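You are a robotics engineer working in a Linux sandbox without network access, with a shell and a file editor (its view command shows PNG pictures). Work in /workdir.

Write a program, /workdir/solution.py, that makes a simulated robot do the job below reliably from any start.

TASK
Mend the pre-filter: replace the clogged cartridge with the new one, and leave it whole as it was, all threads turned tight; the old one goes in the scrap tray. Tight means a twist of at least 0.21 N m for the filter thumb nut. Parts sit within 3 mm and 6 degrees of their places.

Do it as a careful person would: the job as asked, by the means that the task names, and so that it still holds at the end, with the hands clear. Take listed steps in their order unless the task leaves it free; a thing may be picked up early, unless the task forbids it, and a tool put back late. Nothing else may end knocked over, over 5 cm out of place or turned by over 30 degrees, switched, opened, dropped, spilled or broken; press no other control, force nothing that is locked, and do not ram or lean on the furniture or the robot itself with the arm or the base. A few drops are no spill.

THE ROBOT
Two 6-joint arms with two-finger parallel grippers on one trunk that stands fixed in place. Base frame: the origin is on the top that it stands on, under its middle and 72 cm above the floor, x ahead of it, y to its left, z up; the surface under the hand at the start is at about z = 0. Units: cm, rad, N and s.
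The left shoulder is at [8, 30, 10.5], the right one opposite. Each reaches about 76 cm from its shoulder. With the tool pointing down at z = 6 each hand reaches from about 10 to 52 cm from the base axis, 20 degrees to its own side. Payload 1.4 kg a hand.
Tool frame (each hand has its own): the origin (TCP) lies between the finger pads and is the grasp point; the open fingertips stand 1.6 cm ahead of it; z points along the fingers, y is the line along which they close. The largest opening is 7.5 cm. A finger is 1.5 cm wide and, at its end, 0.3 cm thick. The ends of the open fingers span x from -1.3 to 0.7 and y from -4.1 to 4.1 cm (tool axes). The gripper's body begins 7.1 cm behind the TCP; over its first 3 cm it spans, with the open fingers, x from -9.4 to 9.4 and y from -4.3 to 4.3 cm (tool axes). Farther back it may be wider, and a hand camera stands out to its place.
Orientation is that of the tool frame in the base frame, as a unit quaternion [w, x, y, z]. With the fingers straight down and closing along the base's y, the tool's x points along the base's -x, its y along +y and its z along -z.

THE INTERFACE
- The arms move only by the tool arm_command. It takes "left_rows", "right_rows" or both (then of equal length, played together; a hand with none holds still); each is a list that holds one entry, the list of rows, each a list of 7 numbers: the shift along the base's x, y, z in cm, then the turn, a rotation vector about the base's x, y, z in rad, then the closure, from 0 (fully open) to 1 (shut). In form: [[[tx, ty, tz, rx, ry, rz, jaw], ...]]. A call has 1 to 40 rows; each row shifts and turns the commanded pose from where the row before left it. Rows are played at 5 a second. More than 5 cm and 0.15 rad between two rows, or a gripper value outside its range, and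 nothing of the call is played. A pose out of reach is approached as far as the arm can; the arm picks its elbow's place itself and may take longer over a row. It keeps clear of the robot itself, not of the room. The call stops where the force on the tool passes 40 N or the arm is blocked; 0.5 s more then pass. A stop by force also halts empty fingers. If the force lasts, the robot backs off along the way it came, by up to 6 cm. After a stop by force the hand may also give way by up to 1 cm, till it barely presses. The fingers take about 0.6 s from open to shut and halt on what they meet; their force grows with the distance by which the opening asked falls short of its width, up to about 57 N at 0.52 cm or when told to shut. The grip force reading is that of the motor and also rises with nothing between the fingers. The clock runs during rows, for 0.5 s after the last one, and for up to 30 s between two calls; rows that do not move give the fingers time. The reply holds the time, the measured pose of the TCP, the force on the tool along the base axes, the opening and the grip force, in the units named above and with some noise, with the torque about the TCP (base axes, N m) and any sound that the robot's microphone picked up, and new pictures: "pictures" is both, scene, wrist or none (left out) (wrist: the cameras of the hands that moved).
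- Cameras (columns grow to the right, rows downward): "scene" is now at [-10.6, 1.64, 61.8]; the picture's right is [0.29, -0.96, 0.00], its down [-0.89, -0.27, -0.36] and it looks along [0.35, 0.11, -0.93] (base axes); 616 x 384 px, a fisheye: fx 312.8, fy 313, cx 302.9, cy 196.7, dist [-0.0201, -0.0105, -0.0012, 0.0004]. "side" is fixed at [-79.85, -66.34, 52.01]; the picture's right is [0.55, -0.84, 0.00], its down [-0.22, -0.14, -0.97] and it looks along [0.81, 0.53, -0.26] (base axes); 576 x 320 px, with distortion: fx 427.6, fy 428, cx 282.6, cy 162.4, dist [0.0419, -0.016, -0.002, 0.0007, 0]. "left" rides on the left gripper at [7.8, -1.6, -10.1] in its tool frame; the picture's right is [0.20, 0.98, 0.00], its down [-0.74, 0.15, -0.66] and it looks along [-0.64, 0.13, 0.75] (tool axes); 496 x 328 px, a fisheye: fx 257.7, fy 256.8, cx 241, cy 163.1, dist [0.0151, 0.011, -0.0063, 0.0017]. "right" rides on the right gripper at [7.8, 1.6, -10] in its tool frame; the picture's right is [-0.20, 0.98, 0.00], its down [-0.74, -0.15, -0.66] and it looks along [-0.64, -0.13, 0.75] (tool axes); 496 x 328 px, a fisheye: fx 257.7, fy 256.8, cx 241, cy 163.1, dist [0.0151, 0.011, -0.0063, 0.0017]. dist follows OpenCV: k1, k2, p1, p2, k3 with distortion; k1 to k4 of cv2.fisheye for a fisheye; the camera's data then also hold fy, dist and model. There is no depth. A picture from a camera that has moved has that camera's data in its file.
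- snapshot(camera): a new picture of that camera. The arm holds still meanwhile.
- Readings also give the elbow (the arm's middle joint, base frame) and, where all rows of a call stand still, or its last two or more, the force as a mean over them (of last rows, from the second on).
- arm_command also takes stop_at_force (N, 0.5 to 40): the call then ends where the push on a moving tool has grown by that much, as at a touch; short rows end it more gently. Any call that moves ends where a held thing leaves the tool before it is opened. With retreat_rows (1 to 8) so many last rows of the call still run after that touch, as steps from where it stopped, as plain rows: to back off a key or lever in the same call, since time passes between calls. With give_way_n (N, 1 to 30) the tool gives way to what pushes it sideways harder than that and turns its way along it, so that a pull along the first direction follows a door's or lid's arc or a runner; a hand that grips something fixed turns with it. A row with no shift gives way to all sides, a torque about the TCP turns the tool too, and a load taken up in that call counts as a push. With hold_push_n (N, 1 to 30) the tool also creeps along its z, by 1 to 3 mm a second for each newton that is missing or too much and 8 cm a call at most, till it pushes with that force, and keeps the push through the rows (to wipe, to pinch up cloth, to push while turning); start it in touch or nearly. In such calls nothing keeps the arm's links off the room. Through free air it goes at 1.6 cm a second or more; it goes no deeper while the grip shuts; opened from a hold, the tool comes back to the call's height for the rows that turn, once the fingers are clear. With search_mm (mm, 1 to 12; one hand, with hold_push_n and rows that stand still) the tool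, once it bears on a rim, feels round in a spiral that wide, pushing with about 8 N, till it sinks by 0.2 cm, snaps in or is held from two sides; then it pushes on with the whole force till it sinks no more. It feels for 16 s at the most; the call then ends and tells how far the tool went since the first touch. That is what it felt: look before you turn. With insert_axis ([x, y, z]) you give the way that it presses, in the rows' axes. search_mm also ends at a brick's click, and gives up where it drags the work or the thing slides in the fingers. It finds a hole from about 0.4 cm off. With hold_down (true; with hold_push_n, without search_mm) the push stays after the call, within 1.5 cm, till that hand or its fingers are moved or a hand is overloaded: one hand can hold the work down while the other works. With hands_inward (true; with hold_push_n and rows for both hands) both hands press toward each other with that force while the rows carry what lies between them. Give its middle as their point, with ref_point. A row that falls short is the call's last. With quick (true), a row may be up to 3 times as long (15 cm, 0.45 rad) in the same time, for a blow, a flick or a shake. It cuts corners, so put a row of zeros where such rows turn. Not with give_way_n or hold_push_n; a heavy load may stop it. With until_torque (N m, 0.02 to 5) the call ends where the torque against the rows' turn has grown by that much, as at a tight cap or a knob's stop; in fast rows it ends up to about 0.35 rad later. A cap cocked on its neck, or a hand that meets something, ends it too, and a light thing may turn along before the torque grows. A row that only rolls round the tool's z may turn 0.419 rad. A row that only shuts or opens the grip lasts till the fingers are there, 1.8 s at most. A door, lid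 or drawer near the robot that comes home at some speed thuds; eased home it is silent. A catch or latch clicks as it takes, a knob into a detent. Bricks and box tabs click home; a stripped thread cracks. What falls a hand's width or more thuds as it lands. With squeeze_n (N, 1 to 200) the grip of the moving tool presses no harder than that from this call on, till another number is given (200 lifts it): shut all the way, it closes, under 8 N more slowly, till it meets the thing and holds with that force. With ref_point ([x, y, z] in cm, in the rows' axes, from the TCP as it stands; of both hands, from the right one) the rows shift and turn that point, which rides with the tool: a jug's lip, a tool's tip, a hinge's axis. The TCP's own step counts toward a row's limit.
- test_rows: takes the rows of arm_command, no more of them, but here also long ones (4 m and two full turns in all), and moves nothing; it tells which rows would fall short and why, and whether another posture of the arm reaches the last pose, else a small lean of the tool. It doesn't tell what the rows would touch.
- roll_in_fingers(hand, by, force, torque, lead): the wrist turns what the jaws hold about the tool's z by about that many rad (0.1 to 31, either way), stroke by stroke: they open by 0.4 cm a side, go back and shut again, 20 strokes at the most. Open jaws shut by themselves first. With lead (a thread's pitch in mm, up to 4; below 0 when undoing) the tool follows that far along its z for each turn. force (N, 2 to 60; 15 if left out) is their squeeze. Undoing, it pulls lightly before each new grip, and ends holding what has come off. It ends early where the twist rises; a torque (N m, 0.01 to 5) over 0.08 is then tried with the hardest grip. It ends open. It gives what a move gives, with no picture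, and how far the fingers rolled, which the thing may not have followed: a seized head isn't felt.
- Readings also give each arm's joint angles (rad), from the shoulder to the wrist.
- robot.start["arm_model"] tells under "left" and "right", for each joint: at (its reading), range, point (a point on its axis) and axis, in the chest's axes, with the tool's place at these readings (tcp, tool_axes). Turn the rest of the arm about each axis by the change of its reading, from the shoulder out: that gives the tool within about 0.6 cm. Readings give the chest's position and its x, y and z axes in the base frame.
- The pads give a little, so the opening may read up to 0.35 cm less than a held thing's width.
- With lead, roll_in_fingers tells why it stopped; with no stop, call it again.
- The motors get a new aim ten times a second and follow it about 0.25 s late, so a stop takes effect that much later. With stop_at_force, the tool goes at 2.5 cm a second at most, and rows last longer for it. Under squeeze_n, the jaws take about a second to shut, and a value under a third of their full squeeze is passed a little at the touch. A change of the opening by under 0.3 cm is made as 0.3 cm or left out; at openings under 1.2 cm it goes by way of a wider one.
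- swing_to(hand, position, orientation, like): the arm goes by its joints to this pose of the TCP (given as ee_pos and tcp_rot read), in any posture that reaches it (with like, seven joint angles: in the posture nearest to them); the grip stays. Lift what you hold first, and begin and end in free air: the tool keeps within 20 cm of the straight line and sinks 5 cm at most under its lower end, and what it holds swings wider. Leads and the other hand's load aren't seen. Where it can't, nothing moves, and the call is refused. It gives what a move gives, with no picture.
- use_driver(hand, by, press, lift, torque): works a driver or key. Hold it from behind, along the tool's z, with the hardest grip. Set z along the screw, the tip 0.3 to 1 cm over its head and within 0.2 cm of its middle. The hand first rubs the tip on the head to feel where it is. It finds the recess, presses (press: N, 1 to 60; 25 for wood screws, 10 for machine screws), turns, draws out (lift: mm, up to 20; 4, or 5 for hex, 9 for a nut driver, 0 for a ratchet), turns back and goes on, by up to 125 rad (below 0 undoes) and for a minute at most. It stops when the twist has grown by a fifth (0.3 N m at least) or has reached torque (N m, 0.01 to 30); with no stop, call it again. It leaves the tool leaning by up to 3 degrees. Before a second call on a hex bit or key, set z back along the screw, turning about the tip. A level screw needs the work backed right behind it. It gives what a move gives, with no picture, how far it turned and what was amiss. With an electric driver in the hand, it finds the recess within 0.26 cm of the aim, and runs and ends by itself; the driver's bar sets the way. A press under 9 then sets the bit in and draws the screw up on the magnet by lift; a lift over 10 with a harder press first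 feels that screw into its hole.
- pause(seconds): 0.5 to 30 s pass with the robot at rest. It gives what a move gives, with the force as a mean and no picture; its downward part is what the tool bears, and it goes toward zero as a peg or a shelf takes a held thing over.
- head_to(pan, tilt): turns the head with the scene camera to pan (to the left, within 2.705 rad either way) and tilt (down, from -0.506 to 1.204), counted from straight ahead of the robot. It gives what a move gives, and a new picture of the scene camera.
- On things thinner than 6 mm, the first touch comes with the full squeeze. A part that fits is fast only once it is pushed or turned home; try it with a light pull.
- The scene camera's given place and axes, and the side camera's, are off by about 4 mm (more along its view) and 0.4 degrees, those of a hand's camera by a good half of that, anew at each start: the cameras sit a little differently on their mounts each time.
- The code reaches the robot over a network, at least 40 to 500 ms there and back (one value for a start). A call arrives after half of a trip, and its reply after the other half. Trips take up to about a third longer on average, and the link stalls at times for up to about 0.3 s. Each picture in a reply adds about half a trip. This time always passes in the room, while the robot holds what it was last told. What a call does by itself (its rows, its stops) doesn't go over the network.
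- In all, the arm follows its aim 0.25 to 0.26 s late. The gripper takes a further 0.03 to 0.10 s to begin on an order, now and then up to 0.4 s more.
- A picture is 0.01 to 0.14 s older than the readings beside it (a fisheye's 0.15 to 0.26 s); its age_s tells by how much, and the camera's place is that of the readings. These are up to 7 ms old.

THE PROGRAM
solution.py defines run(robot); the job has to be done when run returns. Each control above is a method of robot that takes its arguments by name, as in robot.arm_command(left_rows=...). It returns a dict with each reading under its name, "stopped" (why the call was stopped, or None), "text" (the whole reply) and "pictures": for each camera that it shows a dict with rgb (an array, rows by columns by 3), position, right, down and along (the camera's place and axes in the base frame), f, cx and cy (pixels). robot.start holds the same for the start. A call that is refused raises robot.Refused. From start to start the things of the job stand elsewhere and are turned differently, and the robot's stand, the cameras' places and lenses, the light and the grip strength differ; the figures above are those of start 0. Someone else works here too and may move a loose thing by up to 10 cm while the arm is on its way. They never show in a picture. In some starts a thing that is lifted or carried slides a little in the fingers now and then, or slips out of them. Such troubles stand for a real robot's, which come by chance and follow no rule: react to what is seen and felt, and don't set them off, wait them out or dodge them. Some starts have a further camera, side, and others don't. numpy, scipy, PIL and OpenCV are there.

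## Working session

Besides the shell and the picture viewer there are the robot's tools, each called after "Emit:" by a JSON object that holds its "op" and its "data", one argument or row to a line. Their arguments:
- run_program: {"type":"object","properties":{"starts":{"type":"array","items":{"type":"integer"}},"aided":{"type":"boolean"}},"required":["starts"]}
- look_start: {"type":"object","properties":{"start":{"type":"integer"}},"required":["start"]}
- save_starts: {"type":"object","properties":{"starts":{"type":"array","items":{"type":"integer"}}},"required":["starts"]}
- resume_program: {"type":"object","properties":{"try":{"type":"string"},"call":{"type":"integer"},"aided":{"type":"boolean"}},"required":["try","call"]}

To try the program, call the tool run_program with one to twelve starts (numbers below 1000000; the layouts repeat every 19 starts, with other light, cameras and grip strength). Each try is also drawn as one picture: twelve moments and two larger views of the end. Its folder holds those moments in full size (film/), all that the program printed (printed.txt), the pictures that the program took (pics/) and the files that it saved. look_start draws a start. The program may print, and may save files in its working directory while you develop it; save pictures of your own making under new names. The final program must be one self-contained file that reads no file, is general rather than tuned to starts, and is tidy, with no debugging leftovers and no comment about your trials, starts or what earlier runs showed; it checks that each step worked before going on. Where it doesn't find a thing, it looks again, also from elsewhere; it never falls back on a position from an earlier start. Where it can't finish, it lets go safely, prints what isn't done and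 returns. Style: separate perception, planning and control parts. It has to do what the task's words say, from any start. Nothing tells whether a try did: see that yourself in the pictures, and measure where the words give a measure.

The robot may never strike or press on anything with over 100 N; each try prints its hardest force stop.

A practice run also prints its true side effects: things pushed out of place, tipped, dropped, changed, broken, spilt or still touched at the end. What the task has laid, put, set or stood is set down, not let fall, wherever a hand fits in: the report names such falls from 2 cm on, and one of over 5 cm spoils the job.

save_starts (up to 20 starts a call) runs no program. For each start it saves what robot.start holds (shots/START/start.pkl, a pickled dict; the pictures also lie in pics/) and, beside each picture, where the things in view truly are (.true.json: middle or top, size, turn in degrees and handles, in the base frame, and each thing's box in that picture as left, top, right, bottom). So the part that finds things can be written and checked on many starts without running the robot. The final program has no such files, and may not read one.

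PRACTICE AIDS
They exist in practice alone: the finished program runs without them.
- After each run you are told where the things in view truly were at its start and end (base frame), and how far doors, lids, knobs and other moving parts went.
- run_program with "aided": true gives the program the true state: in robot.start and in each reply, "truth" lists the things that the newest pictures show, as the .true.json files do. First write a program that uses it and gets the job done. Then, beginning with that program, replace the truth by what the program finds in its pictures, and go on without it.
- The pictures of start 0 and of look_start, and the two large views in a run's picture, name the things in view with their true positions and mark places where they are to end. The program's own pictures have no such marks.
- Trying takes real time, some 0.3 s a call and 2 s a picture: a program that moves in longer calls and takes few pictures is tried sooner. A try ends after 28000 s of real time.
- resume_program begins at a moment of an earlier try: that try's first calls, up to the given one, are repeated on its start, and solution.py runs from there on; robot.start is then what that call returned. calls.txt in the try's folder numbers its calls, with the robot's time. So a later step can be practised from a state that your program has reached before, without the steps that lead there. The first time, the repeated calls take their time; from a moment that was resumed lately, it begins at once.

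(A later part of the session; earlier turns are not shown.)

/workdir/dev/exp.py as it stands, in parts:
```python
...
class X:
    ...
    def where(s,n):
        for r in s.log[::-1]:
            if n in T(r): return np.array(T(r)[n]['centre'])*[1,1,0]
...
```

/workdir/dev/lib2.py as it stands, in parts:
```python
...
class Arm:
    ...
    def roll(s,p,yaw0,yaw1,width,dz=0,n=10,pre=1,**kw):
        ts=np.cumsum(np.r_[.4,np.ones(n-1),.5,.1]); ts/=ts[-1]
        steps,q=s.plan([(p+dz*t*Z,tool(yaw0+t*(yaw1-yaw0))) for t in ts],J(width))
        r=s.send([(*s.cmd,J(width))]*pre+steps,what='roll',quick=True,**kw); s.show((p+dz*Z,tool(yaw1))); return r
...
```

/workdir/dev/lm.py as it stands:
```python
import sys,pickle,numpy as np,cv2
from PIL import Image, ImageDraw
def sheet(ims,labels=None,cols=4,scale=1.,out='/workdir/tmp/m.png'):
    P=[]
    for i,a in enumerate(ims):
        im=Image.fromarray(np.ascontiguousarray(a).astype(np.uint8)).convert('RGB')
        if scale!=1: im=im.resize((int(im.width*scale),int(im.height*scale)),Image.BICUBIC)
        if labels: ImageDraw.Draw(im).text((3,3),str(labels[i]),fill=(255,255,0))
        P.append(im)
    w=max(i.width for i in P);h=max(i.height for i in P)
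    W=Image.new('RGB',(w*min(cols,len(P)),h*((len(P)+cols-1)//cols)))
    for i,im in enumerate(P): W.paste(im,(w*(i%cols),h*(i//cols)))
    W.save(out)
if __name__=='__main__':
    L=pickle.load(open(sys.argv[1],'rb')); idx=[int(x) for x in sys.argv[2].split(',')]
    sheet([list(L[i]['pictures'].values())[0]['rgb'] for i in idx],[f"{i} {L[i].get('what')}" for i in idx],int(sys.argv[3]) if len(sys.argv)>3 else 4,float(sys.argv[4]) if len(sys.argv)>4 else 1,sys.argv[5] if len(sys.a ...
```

View /workdir/tmp/m.png

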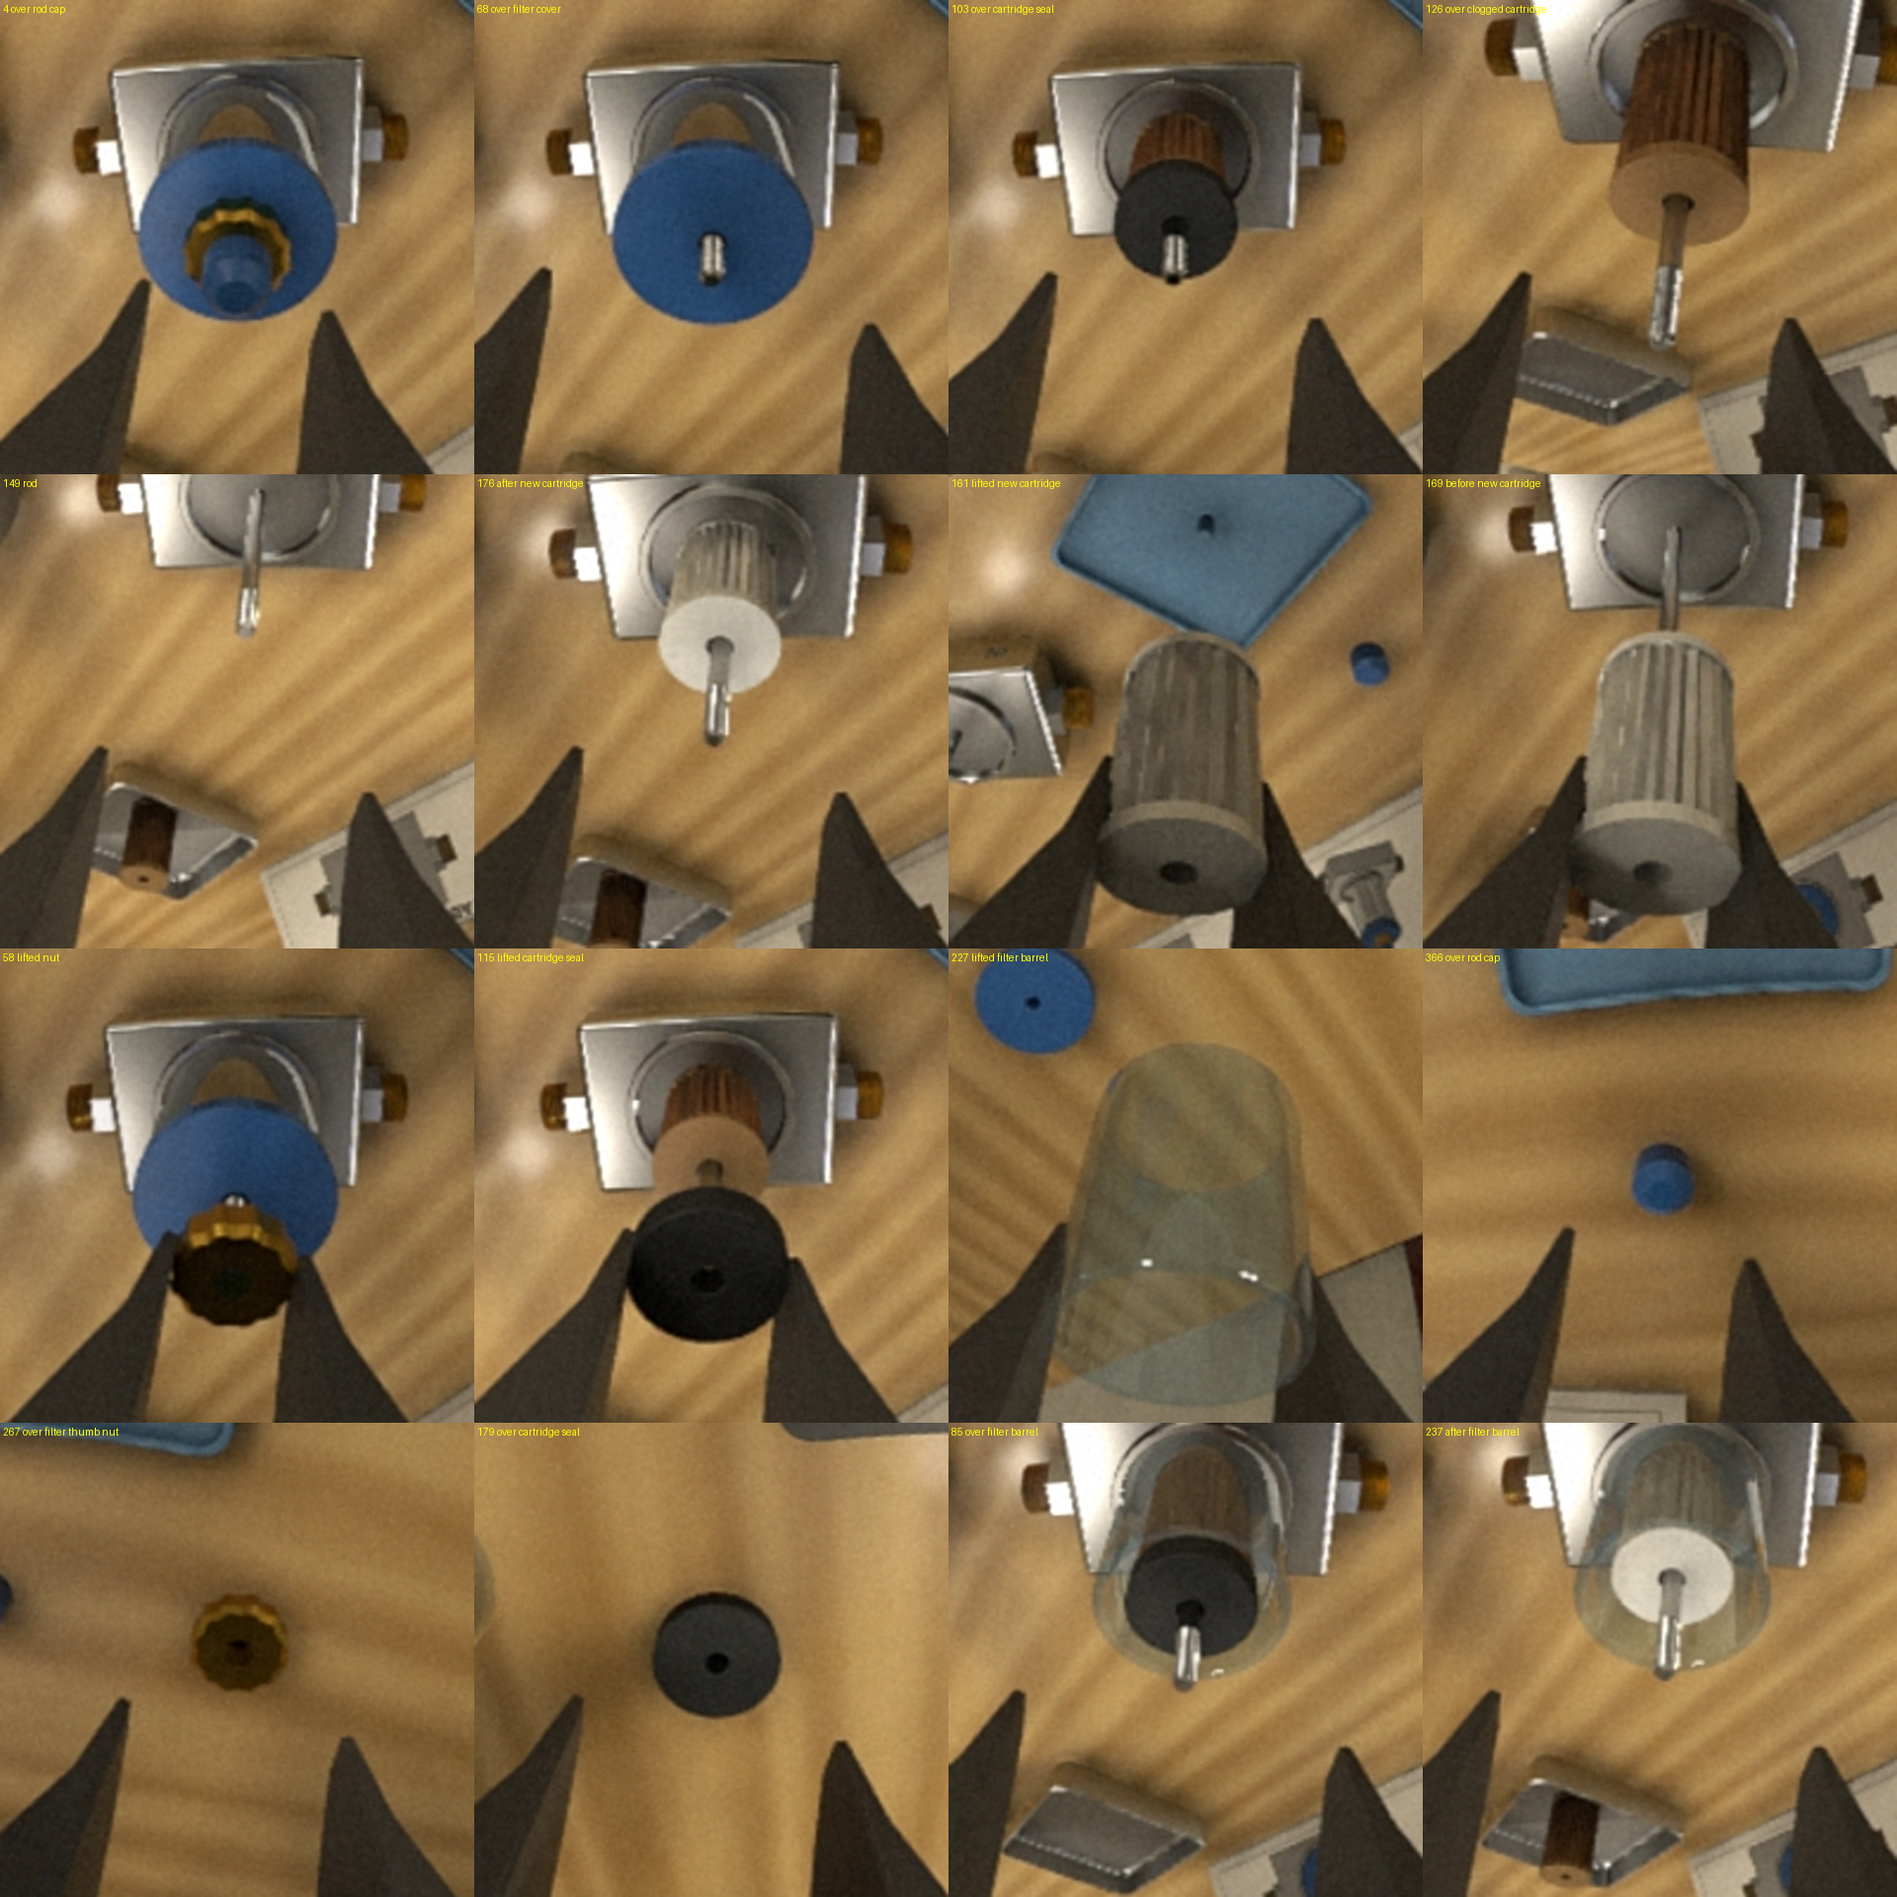

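```bash
mkdir -p /workdir/src; cd /workdir; cat > src/10_base.py <<'E'
"""Replace the clogged cartridge of a water pre-filter with one arm.

The filter is a stack on a threaded rod: cartridge, seal, barrel, cover, thumb
nut and cap.  The head camera maps the table, the hand camera calibrates the
arm on the filter, and every part is then measured where it stands and again in
the fingers.  Lengths are in cm, angles in rad, forces in N.
"""

from dataclasses import dataclass, replace
from typing import NamedTuple

import cv2
import numpy as np
from scipy import ndimage
from scipy.spatial.transform import Rotation

# =============================================================================
# Geometry
# =============================================================================

UP = np.array([0.0, 0.0, 1.0])
FLAT = np.array([1.0, 1.0, 0.0])
norm = np.linalg.norm


class Trouble(Exception):
    """A step could not be done."""


def rot(vector):
    return cv2.Rodrigues(np.asarray(vector, float))[0]


def rotvec(matrix):
    return Rotation.from_matrix(matrix).as_rotvec()


def wrap(angle):
    return (angle + np.pi) % (2 * np.pi) - np.pi


def unit(vectors):
    return vectors / (norm(vectors, axis=-1, keepdims=True) + 1e-12)


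def heading(angle):
    """Level unit vector(s) at that angle from the x axis."""
    return np.stack([np.cos(angle), np.sin(angle), np.zeros_like(angle)], -1)


def grid(radius, step):
    """Level offsets that fill a disc."""
    ticks = np.arange(-int(radius / step), int(radius / step) + 1) * step
    points = np.stack(np.meshgrid(ticks, ticks, [0.0]), -1).reshape(-1, 3)
    return points[norm(points, axis=1) <= radius + 1e-9]


def tool_axes(yaw, pitch=0.0):
    """Fingers down, leaning outward by pitch in the direction yaw."""
    return rot(yaw * UP) @ rot([0, -pitch, 0]) @ np.diag([-1.0, 1.0, -1.0])


def tool_yaw(axes):
    return np.arctan2(-axes[0, 1], axes[1, 1])


class Pose(NamedTuple):
    at: np.ndarray
    axes: np.ndarray = np.eye(3)

    def outer(self, points):
        """From this frame into the one that it is given in."""
        return np.asarray(points) @ self.axes.T + self.at

    def inner(self, points):
        return (np.asarray(points) - self.at) @ self.axes

    def then(self, other):
        return Pose(self.outer(other.at), self.axes @ other.axes)

    def inverse(self):
        return Pose(-self.at @ self.axes, self.axes.T)

    def moved(self, shift):
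        return Pose(self.at + shift, self.axes)

    def nudged(self, step):
        """Shifted by step[:3] and turned by step[3:], in its own axes."""
        return self.then(Pose(step[:3], rot(step[3:])))

    def toward(self, other, share):
        turn = rotvec(other.axes @ self.axes.T)
        return Pose(self.at + share * (other.at - self.at),
                    rot(share * turn) @ self.axes)

    @property
    def tilt(self):
        return np.arccos(np.clip(self.axes[2, 2], -1, 1))


def tool_reading(reply, side):
    w, x, y, z = reply[side + "_tcp_rot"]
    return Pose(np.array(reply[side + "_ee_pos"], float),
                Rotation.from_quat([x, y, z, w]).as_matrix())


def camera_reading(data):
    axes = np.array([data["right"], data["down"], data["along"]], float).T
    return Pose(np.array(data["position"], float),
                Rotation.from_matrix(axes).as_matrix())

E
cat > src/20_shapes.py <<'E'

# =============================================================================
# Perception: outlines of the things
# =============================================================================

# Colours are scaled so that the table's wood is (1, 1, 1).  A cue is the mix
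# of red, green and blue that is higher inside an outline than outside it.
BLUE = (-1.0, 0.0, 0.5)
GREY = (-1.0, 0.0, 1.0)
DARK = (-0.8, -0.2, 0.0)
BRASS = (0.0, 0.0, -0.7)
ANY = (0.0, 0.0, 0.0)

# One finger's corners as (tool x, outward from its pad, tool z).
FINGER_TIP = [(-2.6, 0, -1.2), (-0.675, 0, 1.5), (0.57, 0, 1.54),
              (0.74, 0.2, 1.39), (0.68, 0.71, -1.2)]
FINGER_ROOT = [(0.7, 2.5, -4.9), (0.7, 2.7, -7.1), (0.7, 0, -7.1)]
FINGER_BACK = [(-6.5, 0, -6.7)]


def edge_rows(points, along, outward, cue):
    """Outline points, each with its tangent, its outer side and its cue."""
    columns = np.broadcast_arrays(points, along, outward, np.array(cue))
    return np.stack(columns, 1)


def spacing(eye):
    return 0.012 * norm(eye)


def line_edges(start, end, outward, cue, step):
    start, end = np.array(start, float), np.array(end, float)
    count = max(2, round(norm(end - start) / step))
    shares = (np.arange(count)[:, None] + 0.5) / count
    return edge_rows(start + shares * (end - start), unit(end - start),
                     np.array(outward, float), cue)


def ring_edges(radius, height, cue, step):
    count = max(16, round(2 * np.pi * radius / step))
    out = heading(np.arange(count) * 2 * np.pi / count)
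    return edge_rows(radius * out + height * UP, np.cross(UP, out), out, cue)


@dataclass(frozen=True)
class Drum:
    """A cylinder round the z axis."""
    radius: float
    bottom: float
    top: float
    cue: tuple = None          # None: it only hides other edges
    lid: bool = False          # its top differs in colour from its side
    solid: bool = True

    def raised(self, height):
        return replace(self, bottom=self.bottom + height, top=self.top + height)

    def edges(self, eye):
        if self.cue is None:
            return np.zeros((0, 4, 3))
        step = spacing(eye - self.top * UP)
        upper = ring_edges(self.radius, self.top, self.cue, step)
        lower = ring_edges(self.radius, self.bottom, self.cue, step)
        near = upper[:, 2] @ eye > self.radius
        rows = [upper[~near], lower[near]]
        if self.lid:
            rows.append(ring_edges(self.radius, self.top, ANY, step)[near])
        reach = norm(eye[:2])
        if reach > self.radius and self.top - self.bottom > 1.0:
            middle = np.arctan2(eye[1], eye[0])
            half = np.arccos(self.radius / reach)
            for out in heading(np.array([middle - half, middle + half])):
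                rows.append(line_edges(self.radius * out + self.bottom * UP,
                                       self.radius * out + self.top * UP,
                                       out, self.cue, 2.5 * step))
        return np.concatenate(rows)

    def hides(self, eye, points, margin=0.12):
        ray = points - eye
        a = (ray[:, :2] ** 2).sum(1) + 1e-12
        b = ray[:, :2] @ eye[:2]
        gap = b * b - a * (eye[:2] @ eye[:2] - (self.radius + margin) ** 2)
        root = np.sqrt(np.maximum(gap, 0))
        fall = np.minimum(ray[:, 2], -1e-9)
        enter = np.maximum((-b - root) / a, (self.top - eye[2]) / fall)
        leave = np.minimum((-b + root) / a, (self.bottom - eye[2]) / fall)
        return self.solid & (gap > 0) & (enter < np.minimum(leave, 0.995))


@dataclass(frozen=True)
class Plate:
    """A level rectangle."""
    length: float
    width: float
    top: float
    cue: tuple

    def edges(self, eye):
        signs = np.array([(1, 1, 1), (-1, 1, 1), (-1, -1, 1), (1, -1, 1)])
        corners = signs * (self.length / 2, self.width / 2, self.top)
        return np.concatenate([
            line_edges(a, b, unit((a + b) * FLAT), self.cue, 1.5 * spacing(eye))
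            for a, b in zip(corners, np.roll(corners, -1, 0))])

    def hides(self, eye, points):
        return np.zeros(len(points), bool)


@dataclass(frozen=True)
class Fingers:
    """The two fingertips, in the tool's axes, seen from the point `origin`."""
    opening: float
    origin: np.ndarray

    def corners(self, outline, side):
        return (np.array(outline) + (0, self.opening / 2, 0)) * (1, side, 1) - self.origin

    def edges(self, eye):
        rows = []
        for side in (-1, 1):
            corners = self.corners(FINGER_TIP, side)
            for a, b in zip(corners, corners[1:]):
                outward = side * unit(np.cross(b - a, a - eye))
                rows.append(line_edges(a, b, outward, DARK, 0.2))
        return np.concatenate(rows)

    def hides(self, eye, points):
        return np.zeros(len(points), bool)


def outline(shape, pose, eye, blockers=()):
    """The edges of a shape that show from `eye`, in the shape's own frame.

    A shape is a tuple of pieces; blockers are (shape, pose) pairs before it.
    """
    found = []
    for piece in shape:
        rows = piece.edges(pose.inner(eye))
        others = [(tuple(p for p in shape if p is not piece), pose), *blockers]
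        for pieces, place in others:
            for other in pieces:
                points = place.inner(pose.outer(rows[:, 0]))
                rows = rows[~other.hides(place.inner(eye), points)]
        found.append(rows)
    return np.concatenate(found)


# =============================================================================
# Perception: fitting outlines to pictures
# =============================================================================

EDGE_STRENGTH = 0.045          # colour change per pixel that is half an edge
EDGE_NOISE = 0.7               # px


class Fit(NamedTuple):
    pose: Pose
    information: np.ndarray    # of a nudge of the pose, from the edges alone
    support: float             # share of the visible outline that was found
    count: int                 # outline points in view


class Picture:
    """A fisheye picture with the pose of its camera."""

    def __init__(self, data, pose, wood=1.0):
        self.rgb = (data["rgb"] / wood).astype(np.float32)
        self.pose = pose
        self.focal = np.array([data["f"], data.get("fy", data["f"])])
        self.centre = np.array([data["cx"], data["cy"]])
        self.lens = np.r_[np.array(data["dist"], float)[3::-1], 1.0]
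        self.clear = np.zeros(self.rgb.shape[:2], np.uint8)
        self.clear[3:-3, 3:-3] = 1

    def project(self, points):
        local = self.pose.inner(points)
        angle = np.arctan2(norm(local[..., :2], axis=-1), local[..., 2])
        bent = angle * np.polyval(self.lens, angle ** 2)
        return unit(local[..., :2]) * bent[..., None] * self.focal + self.centre

    def read(self, image, pixels):
        """The nearest pixels of an image of this picture's size."""
        rows, columns = self.clear.shape
        index = np.clip(np.round(pixels), 0, (columns - 1, rows - 1)).astype(int)
        return image[index[..., 1], index[..., 0]]

    def shows(self, pixels):
        return self.read(self.clear, pixels) > 0

    def colour(self, points):
        """Median colour at those of the points that are in view, or None."""
        pixels = self.project(points)
        pixels = pixels[self.shows(pixels)]
        return np.median(self.read(self.rgb, pixels), 0) if len(pixels) else None

    def hide(self, corners, margin=2):
        """Leave out the polygon with these corners in space."""
        shares = np.linspace(0, 1, 4, endpoint=False)[None, :, None]
        sides = np.roll(corners, -1, 0) - corners
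        border = (corners[:, None] + shares * sides[:, None]).reshape(-1, 3)
        polygon = [np.round(self.project(border)).astype(np.int32)]
        cv2.fillPoly(self.clear, polygon, 0)
        cv2.polylines(self.clear, polygon, True, 0, 2 * margin + 1)

    def trace(self, rows, pose):
        """Pixels and outward normals of outline points."""
        points = pose.outer(rows[:, 0])
        pixels = self.project(points)
        along, outward = (self.project(points + 0.01 * rows[:, k] @ pose.axes.T) - pixels
                          for k in (1, 2))
        normals = unit(along[:, ::-1] * (1, -1))
        return pixels, normals * np.sign((normals * outward).sum(1))[:, None]

    @staticmethod
    def response(slopes, cues):
        """Edge strength from the colour's outward slopes."""
        return np.where(cues.any(-1), -(slopes * cues).sum(-1),
                        0.5 * norm(slopes * (1.0, 0.8, 0.8), axis=-1))

    def find_edges(self, pixels, normals, cues, reach):
        """Distance along each normal to the best edge, and its weight."""
        steps = np.arange(-reach - 2, reach + 2.01, 0.5)
        line = pixels[:, None] + steps[:, None] * normals[:, None]
        across = (normals[:, ::-1] * (1, -1))[:, None]
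        profile = np.mean([cv2.remap(self.rgb, (line + k * across).astype(np.float32), None,
                                     cv2.INTER_CUBIC, borderMode=cv2.BORDER_REPLICATE)
                           for k in (-1, 0, 1)], 0)
        slopes = 2 * ndimage.gaussian_filter1d(profile, 1.5, axis=1, order=1)
        strength = self.response(slopes, cues[:, None])
        before, here, after = strength[:, 3:-5], strength[:, 4:-4], strength[:, 5:-3]
        steps = steps[4:-4]
        peaks = (here >= before) & (here > after) & (here > 0)
        merit = peaks * np.sqrt(np.abs(here)) * np.exp(-0.7 * (steps / reach) ** 2)
        best = np.arange(len(pixels)), merit.argmax(1)
        a, b, c = before[best], here[best], after[best]
        offset = steps[best[1]] + 0.25 * (a - c) / np.minimum(a - 2 * b + c, -1e-9) * peaks[best]
        return offset, peaks[best] * b ** 4 / (b ** 4 + EDGE_STRENGTH ** 4)

    def fit(self, shape, guess, spread, blockers=(), reach=5.0):
        """Refine a pose; `spread` is how far each part of a nudge may go."""
        prior = np.diag(1 / np.maximum(spread, 1e-4) ** 2)
        step = np.zeros(6)
        for reach in np.maximum(reach * np.array([1, 0.7, 0.5, 0.3, 0.2]).round(1), 2).round():
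            pose = guess.nudged(step)
            rows = outline(shape, pose, self.pose.at, blockers)
            rows = rows[self.shows(self.project(pose.outer(rows[:, 0])))]
            if len(rows) < 8:
                return Fit(guess, np.zeros((6, 6)), 0.0, len(rows))
            pixels, normals = self.trace(rows, pose)
            offset, weight = self.find_edges(pixels, normals, rows[:, 3], reach)
            slope = np.stack([
                ((self.project(pose.nudged(1e-3 * e).outer(rows[:, 0])) - pixels) * normals).sum(1)
                for e in np.eye(6)], 1) / 1e-3
            change = np.zeros(6)
            for scale in (reach, reach / 2, reach / 3, reach / 3):
                miss = offset - slope @ change
                trust = weight / (1 + (miss / scale) ** 2) ** 2 / EDGE_NOISE ** 2
                information = slope.T @ (trust[:, None] * slope)
                change = np.linalg.solve(information + prior,
                                         slope.T @ (trust * offset) - prior @ step)
            step = step + change
        support = np.mean(weight * np.exp(-(offset - slope @ change) ** 2 / 2))
        return Fit(guess.nudged(step), information, support, len(rows))

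    def scan(self, shape, guess, shifts, blockers=()):
        """How well the outline matches the picture at each shift of a pose."""
        rows = outline(shape, guess, self.pose.at, blockers)
        rows = rows[::1 + len(rows) // 70]
        if not len(rows):
            return np.zeros(len(shifts))
        normals = self.trace(rows, guess)[1]
        pixels = self.project(guess.outer(rows[:, 0]) + shifts[:, None])
        smooth = cv2.GaussianBlur(self.rgb, (0, 0), 1.3)
        slopes = sum(self.read(cv2.Sobel(smooth, -1, 1 - k, k, scale=1 / 8), pixels)
                     * normals[:, k, None] for k in (0, 1))
        strength = np.maximum(self.response(slopes, rows[:, 3]), 0)
        shown = self.shows(pixels)
        merit = shown * strength / (strength + EDGE_STRENGTH)
        return merit.sum(1) / np.maximum(shown.sum(1), 0.6 * len(rows))

E
cat > dev/build.py <<'E'
import glob,sys
s=''.join(open(f).read() for f in sorted(glob.glob('/workdir/src/*.py')))
open('/workdir/dev/sol.py','w').write(s)
if len(sys.argv)>1:
    tail='' if sys.argv[1]=='final' else open(f'/workdir/dev/{sys.argv[1]}.py').read()
    open('/workdir/solution.py','w').write(s+tail)
E
cat > dev/viz.py <<'E'
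import numpy as np, cv2
import sol
from lm import sheet
np.set_printoptions(linewidth=220,suppress=True,precision=2)
def overlay(pic,items,S=2,crop=None,mask=True):
    im=np.clip(pic.rgb*(150,115,70) if pic.rgb.mean()<5 else pic.rgb,0,255).astype(np.uint8)
    im=cv2.resize(im,None,fx=S,fy=S,interpolation=cv2.INTER_CUBIC)
    if mask:
        m=cv2.resize(pic.clear,None,fx=S,fy=S,interpolation=cv2.INTER_NEAREST)==0; im[m]=im[m]*.8+(0,25,0)
    for k,it in enumerate(items):
        shape,pose=it[:2]; rows=sol.outline(shape,pose,pic.pose.at,it[2] if len(it)>2 else ())
        for u in pic.project(pose.outer(rows[:,0])):
            x,y=np.round((u+.5)*S-.5).astype(int)
            if 0<=x<im.shape[1]-1 and 0<=y<im.shape[0]-1: im[y:y+2,x:x+2]=[(255,0,0),(0,255,0),(255,0,255),(0,255,255)][k%4]
    if crop: im=im[int(crop[1]*S):int(crop[3]*S),int(crop[0]*S):int(crop[2]*S)]
    return im
E
python dev/build.py; cat > dev/t1.py <<'E'
import pickle,time
from sol import *; from viz import *
ims=[];lab=[]
for i in range(12):
    s=pickle.load(open(f'../shots/{i}/start.pkl','rb'))
    for side in('left','right'):
        d=s['pictures'][side]; m=tool_reading(s,side).inverse().then(camera_reading(d))
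        pic=Picture(d,Pose(np.zeros(3),m.axes),np.array([150,115,70.])); F=Fingers(s[side+'_grip_width'],m.at)
        t=time.time(); f=pic.fit((F,),Pose(np.zeros(3)),[.25]*3+[.004]*3,reach=12)
        cam=Pose(m.at).then(f.pose.inverse()).then(pic.pose)
        print(i,side,cam.at,round(f.support,2),f.count,round(time.time()-t,3))
        for sg in(-1,1): pic.hide(f.pose.outer(F.corners(FINGER_TIP+FINGER_ROOT+FINGER_BACK,sg)))
        ims.append(overlay(pic,[((F,),f.pose)],1)); lab.append(i)
sheet(ims[:12],lab,4)
E
cd dev; python t1.py
```

```text
0 left [  7.97  -1.48 -10.34] 0.77 76 0.019
0 right [ 7.63  1.84 -9.95] 0.94 76 0.017
1 left [  7.76  -1.65 -10.17] 0.97 76 0.016
1 right [  7.6    1.59 -10.17] 0.95 76 0.017
2 left [  8.2   -1.55 -10.22] 0.79 76 0.017
2 right [  7.96   1.41 -10.11] 0.97 76 0.018
3 left [ 7.73 -1.64 -9.91] 0.81 76 0.018
3 right [ 7.78  1.59 -9.91] 0.94 76 0.017
4 left [  7.85  -1.69 -10.14] 0.97 76 0.017
4 right [ 7.76  1.55 -9.61] 0.96 76 0.016
5 left [ 7.77 -1.58 -9.9 ] 0.96 76 0.017
5 right [  7.83   1.71 -10.37] 0.97 76 0.016
6 left [  7.74  -1.43 -10.03] 0.95 76 0.015
6 right [  7.9    1.77 -10.36] 0.97 76 0.017
7 left [ 7.43 -1.69 -9.92] 0.96 76 0.017
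7 right [  8.14   1.7  -10.41] 0.97 76 0.018
8 left [  7.98  -1.41 -10.11] 0.67 76 0.017
8 right [  7.86   1.6  -10.03] 0.96 76 0.017
9 left [  7.87  -1.52 -10.1 ] 0.97 76 0.015
9 right [  7.89   1.67 -10.23] 0.97 76 0.015
10 left [ 7.95 -1.46 -9.93] 0.97 76 0.016
10 right [  7.67   1.69 -10.25] 0.97 76 0.017
11 left [ 7.4  -1.59 -9.73] 0.96 76 0.018
11 right [ 7.87  1.69 -9.81] 0.93 76 0.017
```

View /workdir/tmp/m.png

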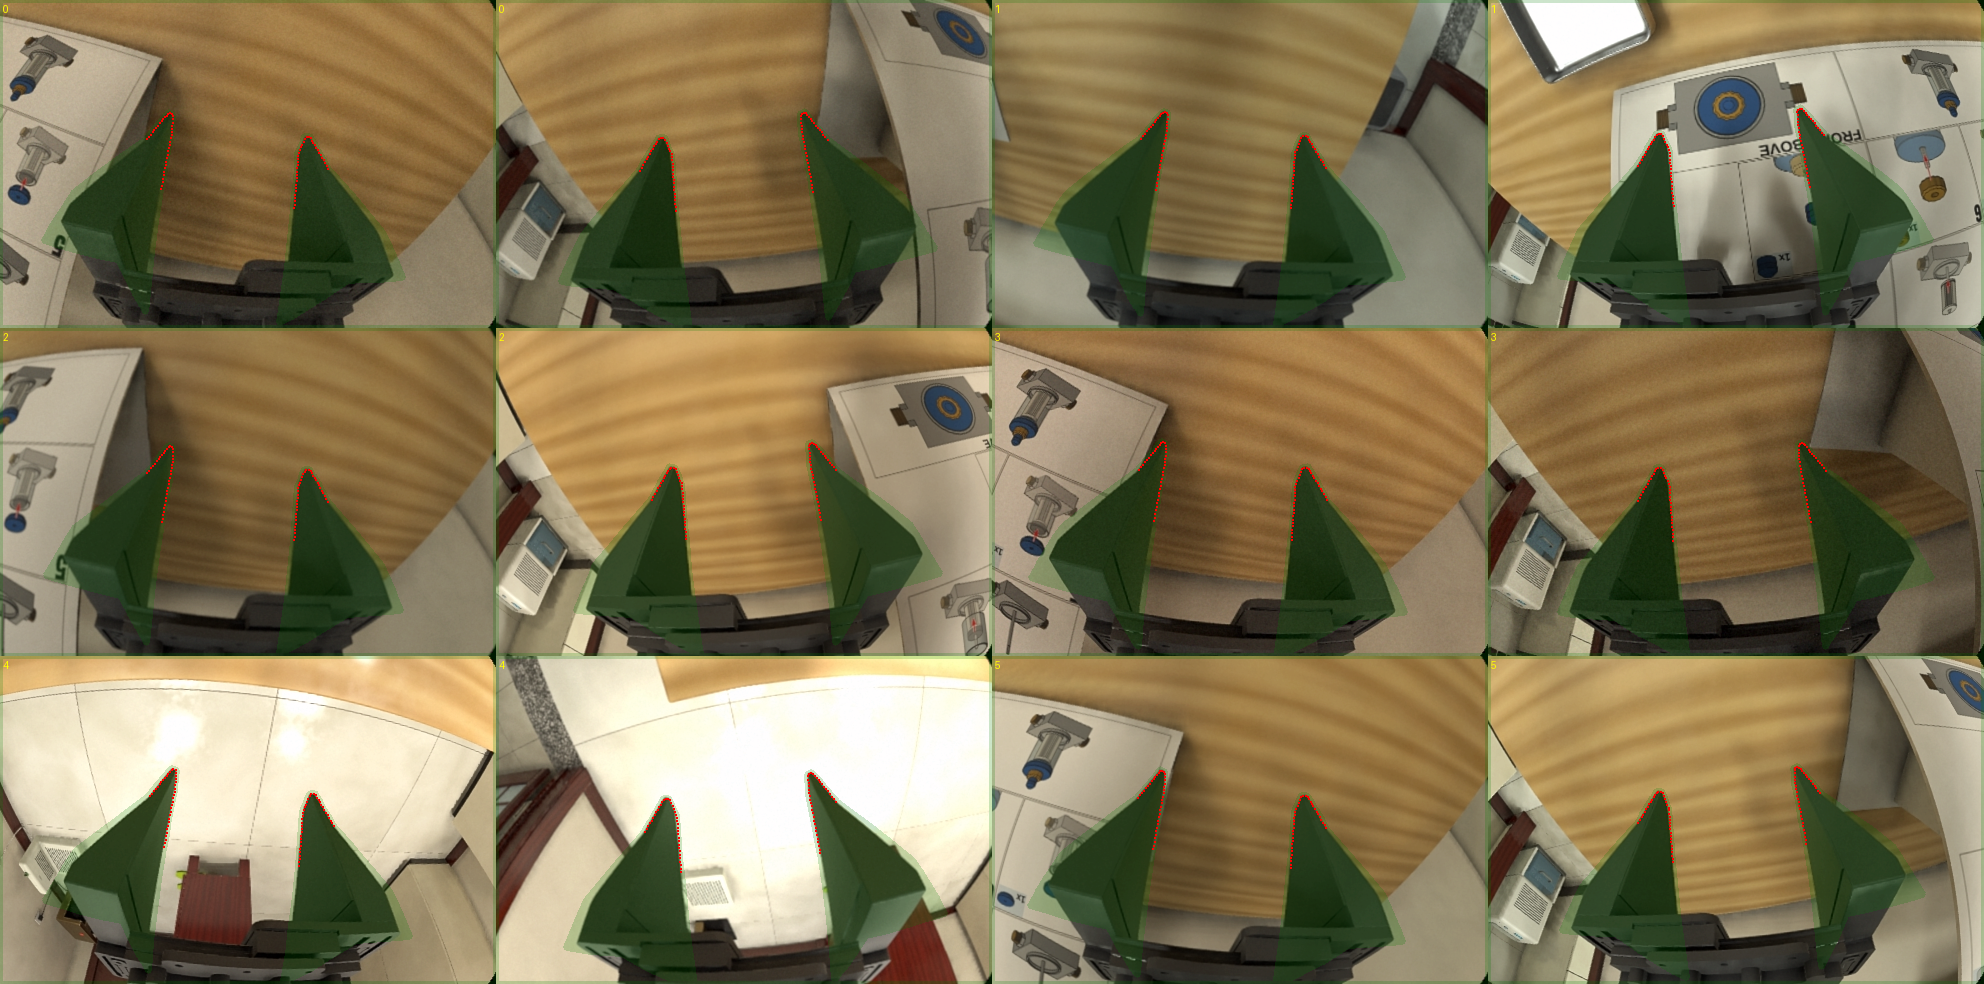

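```bash
cd /workdir; cat > src/40_model.py <<'E'

# =============================================================================
# Perception: where the arm truly is
# =============================================================================

JOINTS = [0, 1, 3, 4, 5, 6]    # the third of the seven readings is no joint
BACKLASH = np.array([2.8, 0.6, 0.6, 1.7, 2.0, 3.5]) * 1e-3


class Sighting(NamedTuple):
    """An upright landmark as the hand camera saw it."""
    angles: np.ndarray
    pose: Pose                 # in the camera's frame
    weight: np.ndarray         # of its place and its lean
    height: float              # its true height


class ArmModel:
    """Kinematics as read, and as corrected by the hand camera.

    The corrections are a shift and a turn of the arm's foot, an offset for each
    later joint, and the camera's place on the hand.
    """

    SPREAD = np.array([1.0] * 3 + [0.025] * 3 + [0.04] * 5)
    MOUNT_SPREAD = np.array([0.25] * 3 + [0.004] * 3)
    VIEW_NOISE = np.array([0.04] * 3 + [0.002] * 2)

    def __init__(self, start, side):
        model, chest = start["arm_model"][side], np.array(start["chest position"])
        self.side = side
        self.rest = np.array(model["at"])[JOINTS]
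        self.limits = np.array(model["range"])[JOINTS]
        self.pivots = np.array(model["point"])[JOINTS] + chest
        self.hinges = unit(np.array(model["axis"])[JOINTS])
        self.tool = Pose(np.array(model["tcp"]) + chest,
                         Rotation.from_matrix(np.array(model["tool_axes"]).T).as_matrix())
        self.foot = self.pivots[0] * FLAT
        self.mount = tool_reading(start, side).inverse().then(
            camera_reading(start["pictures"][side]))
        self.errors = np.zeros(11)

    def chain(self, angles):
        """The tool's pose, and each joint's place and axis, as they read."""
        link, places, axes = Pose(np.zeros(3)), [], []
        for pivot, hinge, angle in zip(self.pivots, self.hinges, angles - self.rest):
            places.append(link.outer(pivot))
            axes.append(link.axes @ hinge)
            turn = rot(hinge * angle)
            link = link.then(Pose(pivot - turn @ pivot, turn))
        return link.then(self.tool), np.array(places), np.array(axes)

    def as_read(self, angles):
        return self.chain(angles)[0]

    def _corrections(self):
        turn = rot(self.errors[3:6])
        return (Pose(self.foot - turn @ self.foot + self.errors[:3], turn),
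                np.r_[0, self.errors[6:]])

    def pose(self, angles):
        """The tool's true pose."""
        footing, offsets = self._corrections()
        return footing.then(self.as_read(angles + offsets))

    def solve(self, pose, near):
        """Joint angles for a true pose, and their margin to the joints' stops."""
        footing, offsets = self._corrections()
        goal, angles = footing.inverse().then(pose), near + offsets
        for _ in range(60):
            tool, places, axes = self.chain(angles)
            miss = np.r_[goal.at - tool.at, 20 * rotvec(goal.axes @ tool.axes.T)]
            if norm(miss) < 1e-3:
                break
            slope = np.vstack([np.cross(axes, tool.at - places).T, 20 * axes.T])
            step = np.linalg.solve(slope.T @ slope + 0.5 * np.eye(6), slope.T @ miss)
            angles = angles + step * min(1, 0.4 / np.abs(step).max())
        angles = angles - offsets
        margin = np.minimum(angles - self.limits[:, 0], self.limits[:, 1] - angles).min()
        return angles, min(margin, 1 - 20 * norm(miss))

    def angles_of(self, reply):
        """Joint readings, refined by the finer reading of the tool's pose."""
        angles = np.array(reply[self.side + "_joint angles"])[JOINTS]
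        tool, places, axes = self.chain(angles)
        read = tool_reading(reply, self.side)
        slope = np.vstack([np.cross(axes, tool.at - places).T / 0.006,
                           axes.T / 0.0009, np.eye(6) / 0.0006])
        miss = np.r_[(read.at - tool.at) / 0.006,
                     rotvec(read.axes @ tool.axes.T) / 0.0009, np.zeros(6)]
        return angles + np.linalg.lstsq(slope, miss, rcond=None)[0]

    def bearing(self, point):
        return np.arctan2(*(point - self.foot)[1::-1])

    def range(self, point):
        return norm((point - self.foot)[..., :2], axis=-1)

    def fit_mount(self, data, opening, wood):
        """The camera's place on the hand, from the fingertips in its picture."""
        picture = Picture(data, Pose(np.zeros(3), self.mount.axes), wood)
        fit = picture.fit((Fingers(opening, self.mount.at),), Pose(np.zeros(3)),
                          self.MOUNT_SPREAD, reach=12)
        return Pose(self.mount.at).then(fit.pose.inverse()).then(picture.pose), fit.support

    def sighting(self, angles, picture, fit, height):
        turn = np.kron(np.eye(2), fit.pose.axes)
        information = turn @ fit.information @ turn.T + 1e-2 * np.eye(6)
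        scatter = np.linalg.inv(information)[:5, :5] + np.diag(self.VIEW_NOISE ** 2)
        return Sighting(angles, picture.pose.inverse().then(fit.pose),
                        np.linalg.inv(scatter), height)

    def calibrate(self, sightings, landmark, spread):
        """Fit the corrections to sightings of one landmark; returns its place."""
        prior = np.diag(1 / np.r_[self.SPREAD, spread, spread] ** 2)
        shift = np.zeros(2)
        for _ in range(6):
            footing, offsets = self._corrections()
            normal, pull = prior.copy(), -prior @ np.r_[self.errors, shift]
            for seen in sightings:
                tool, places, axes = self.chain(seen.angles + offsets)
                pose = footing.then(tool).then(self.mount).then(seen.pose)
                miss = np.r_[np.r_[landmark[:2] + shift, seen.height] - pose.at,
                             np.cross(pose.axes[:, 2], UP)[:2]]
                axes = np.vstack([np.eye(3), axes[1:] @ footing.axes.T])
                places = footing.outer(np.vstack([[self.foot] * 3, places[1:]]))
                slope = np.zeros((5, 13))
                slope[:3, :3] = np.eye(3)
                slope[:3, 3:11] = np.cross(axes, pose.at - places).T
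                slope[3:, 3:11] = axes.T[:2]
                slope[:2, 11:] = -np.eye(2)
                weight = seen.weight / np.sqrt(1 + miss @ seen.weight @ miss / 25)
                normal += slope.T @ weight @ slope
                pull += slope.T @ weight @ miss
            step = np.linalg.solve(normal, pull)
            self.errors, shift = self.errors + step[:11], shift + step[11:]
        return landmark + np.r_[shift, 0]

E
python dev/build.py; cd dev; cat > t2.py <<'E'
import pickle,time,sys
from sol import *; from viz import *
from scipy.optimize import least_squares
# fit dimensions of cover, nut, cap and block with the SfM camera poses
for run in ('003_start0','003_start2'):
    V=pickle.load(open(f'../tmp/sfm_{run}.pkl','rb'))[0]; P,R,X=pickle.load(open(f'../tmp/true_{run}.pkl','rb'))
    log=pickle.load(open(f'../runs/{run}/log.pkl','rb')); T={x['name']:x for x in log[0]['truth'] if 'centre' in x}
    o=np.array([*T['filter cover']['centre'][:2],0]); yaw=np.radians(T['filter cover']['yaw'])
    wood=np.median([np.median(r['pictures']['left']['rgb'][:150].reshape(-1,3),0) for r in V],0); print(wood,[k for k in V[0] if not k.startswith(('left','right'))])
    pics=[Picture(r['pictures']['left'],Pose(P[i],R[i]),wood) for i,r in enumerate(V)]
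    for p in pics: p.clear[150:]=0
    pose=Pose(o,rot(yaw*UP))
    def shape(d): return (Drum(d[0],d[1],d[2],BLUE),Drum(d[3],d[4],d[5],BRASS),Drum(d[6],12.4,d[7],BLUE),Plate(d[8],d[9],d[10],GREY),Drum(2.8,3,10.2))
    d=np.array([2.865,10.24,11.1,1.45,11.2,12.2,.87,13.73,9.6,7.6,3.])
    for it in range(5):
        A=[];B=[];K=[]
        for p in pics:
            S=shape(d)
            for k in range(4):
                rows=outline((S[k],),pose,p.pose.at,[(tuple(s for s in S if s is not S[k]),pose)])
                rows=rows[p.shows(p.project(pose.outer(rows[:,0])))]
                if len(rows)<4: continue
                px,n=p.trace(rows,pose); off,w=p.find_edges(px,n,rows[:,3],3 if it else 5)
                def sl(v): return ((p.project(pose.outer(rows[:,0]+1e-3*v))-px)*n).sum(1)/1e-3
                J=np.zeros((len(rows),13)); z=rows[:,0,2]; out=rows[:,2]
                if k<2: J[:,3*k]=sl(out); J[:,3*k+1]=sl(UP)*(abs(z-d[3*k+1])<1e-6); J[:,3*k+2]=sl(UP)*(abs(z-d[3*k+2])<1e-6)
                if k==2: J[:,6]=sl(out); J[:,7]=sl(UP)*(abs(z-d[7])<1e-6)
                if k==3: J[:,8]=sl(out)/2*(abs(out[:,0])>.5); J[:,9]=sl(out)/2*(abs(out[:,1])>.5); J[:,10]=sl(UP)
                J[:,11]=sl(np.cross(UP,rows[:,0]))
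                A.append(J);B.append(np.c_[off,w]);K+=[k]*len(rows)
        A=np.vstack(A);B=np.vstack(B);K=np.array(K); w=B[:,1]/(1+B[:,0]**2)**2
        s=np.linalg.solve(A.T@(w[:,None]*A)+np.eye(13)*10,A.T@(w*B[:,0])); d=d+s[:11]; pose=pose.nudged(np.r_[0,0,0,0,0,s[11]])
        print(d,[round(float(np.median(abs(B[K==k,0]))),2) for k in range(4)],[round(float(B[K==k,1].mean()),2) for k in range(4)])
    sheet([overlay(pics[i],[(shape(d),pose)],2.4,(140,0,350,200),False) for i in (1,3,5,8,12,15,20,25,26,28,30,31)],None,4,out=f'../tmp/m{run[-1]}.png')
E
python t2.py
```

```text
[145. 114.  75.] ['stopped', 'text', 'time', 'chest position', 'chest axes', 'head pan, tilt', 'truth', 'pictures', 'cmd']
[ 2.86 10.24 11.11  1.43 11.21 12.16  0.86 13.76  9.68  7.42  2.86] [0.16, 0.44, 0.35, 1.02] [0.97, 0.99, 0.92, 0.97]
[ 2.86 10.23 11.12  1.43 11.21 12.14  0.86 13.77  9.74  7.31  2.77] [0.16, 0.31, 0.3, 0.8] [0.97, 0.98, 0.88, 0.97]
[ 2.86 10.23 11.12  1.43 11.21 12.13  0.86 13.77  9.78  7.25  2.72] [0.16, 0.31, 0.3, 0.62] [0.97, 0.99, 0.89, 0.97]
[ 2.86 10.23 11.12  1.43 11.21 12.12  0.86 13.77  9.8   7.23  2.7 ] [0.16, 0.32, 0.3, 0.54] [0.97, 0.99, 0.88, 0.97]
[ 2.85 10.23 11.12  1.43 11.21 12.11  0.86 13.77  9.81  7.22  2.7 ] [0.16, 0.32, 0.3, 0.52] [0.97, 0.99, 0.89, 0.97]
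[134. 107.  72.] ['stopped', 'text', 'time', 'chest position', 'chest axes', 'head pan, tilt', 'truth', 'pictures', 'cmd']
[ 2.85 10.22 11.11  1.43 11.21 12.11  0.87 13.73  9.55  7.4   2.94] [0.17, 0.67, 0.23, 1.49] [0.98, 0.99, 0.93, 0.97]
[ 2.85 10.21 11.11  1.41 11.2  12.08  0.87 13.72  9.54  7.35  2.91] [0.17, 0.36, 0.23, 0.6] [0.97, 0.98, 0.92, 0.96]
[ 2.84 10.21 11.12  1.41 11.2  12.07  0.87 13.72  9.55  7.33  2.89] [0.17, 0.31, 0.23, 0.4] [0.97, 0.99, 0.92, 0.97]
[ 2.84 10.21 11.12  1.4  11.2  12.06  0.87 13.72  9.56  7.33  2.88] [0.17, 0.31, 0.23, 0.35] [0.97, 0.99, 0.92, 0.97]
[ 2.84 10.21 11.12  1.4  11.2  12.05  0.87 13.72  9.56  7.33  2.86] [0.17, 0.29, 0.24, 0.36] [0.97, 0.99, 0.92, 0.97]
```

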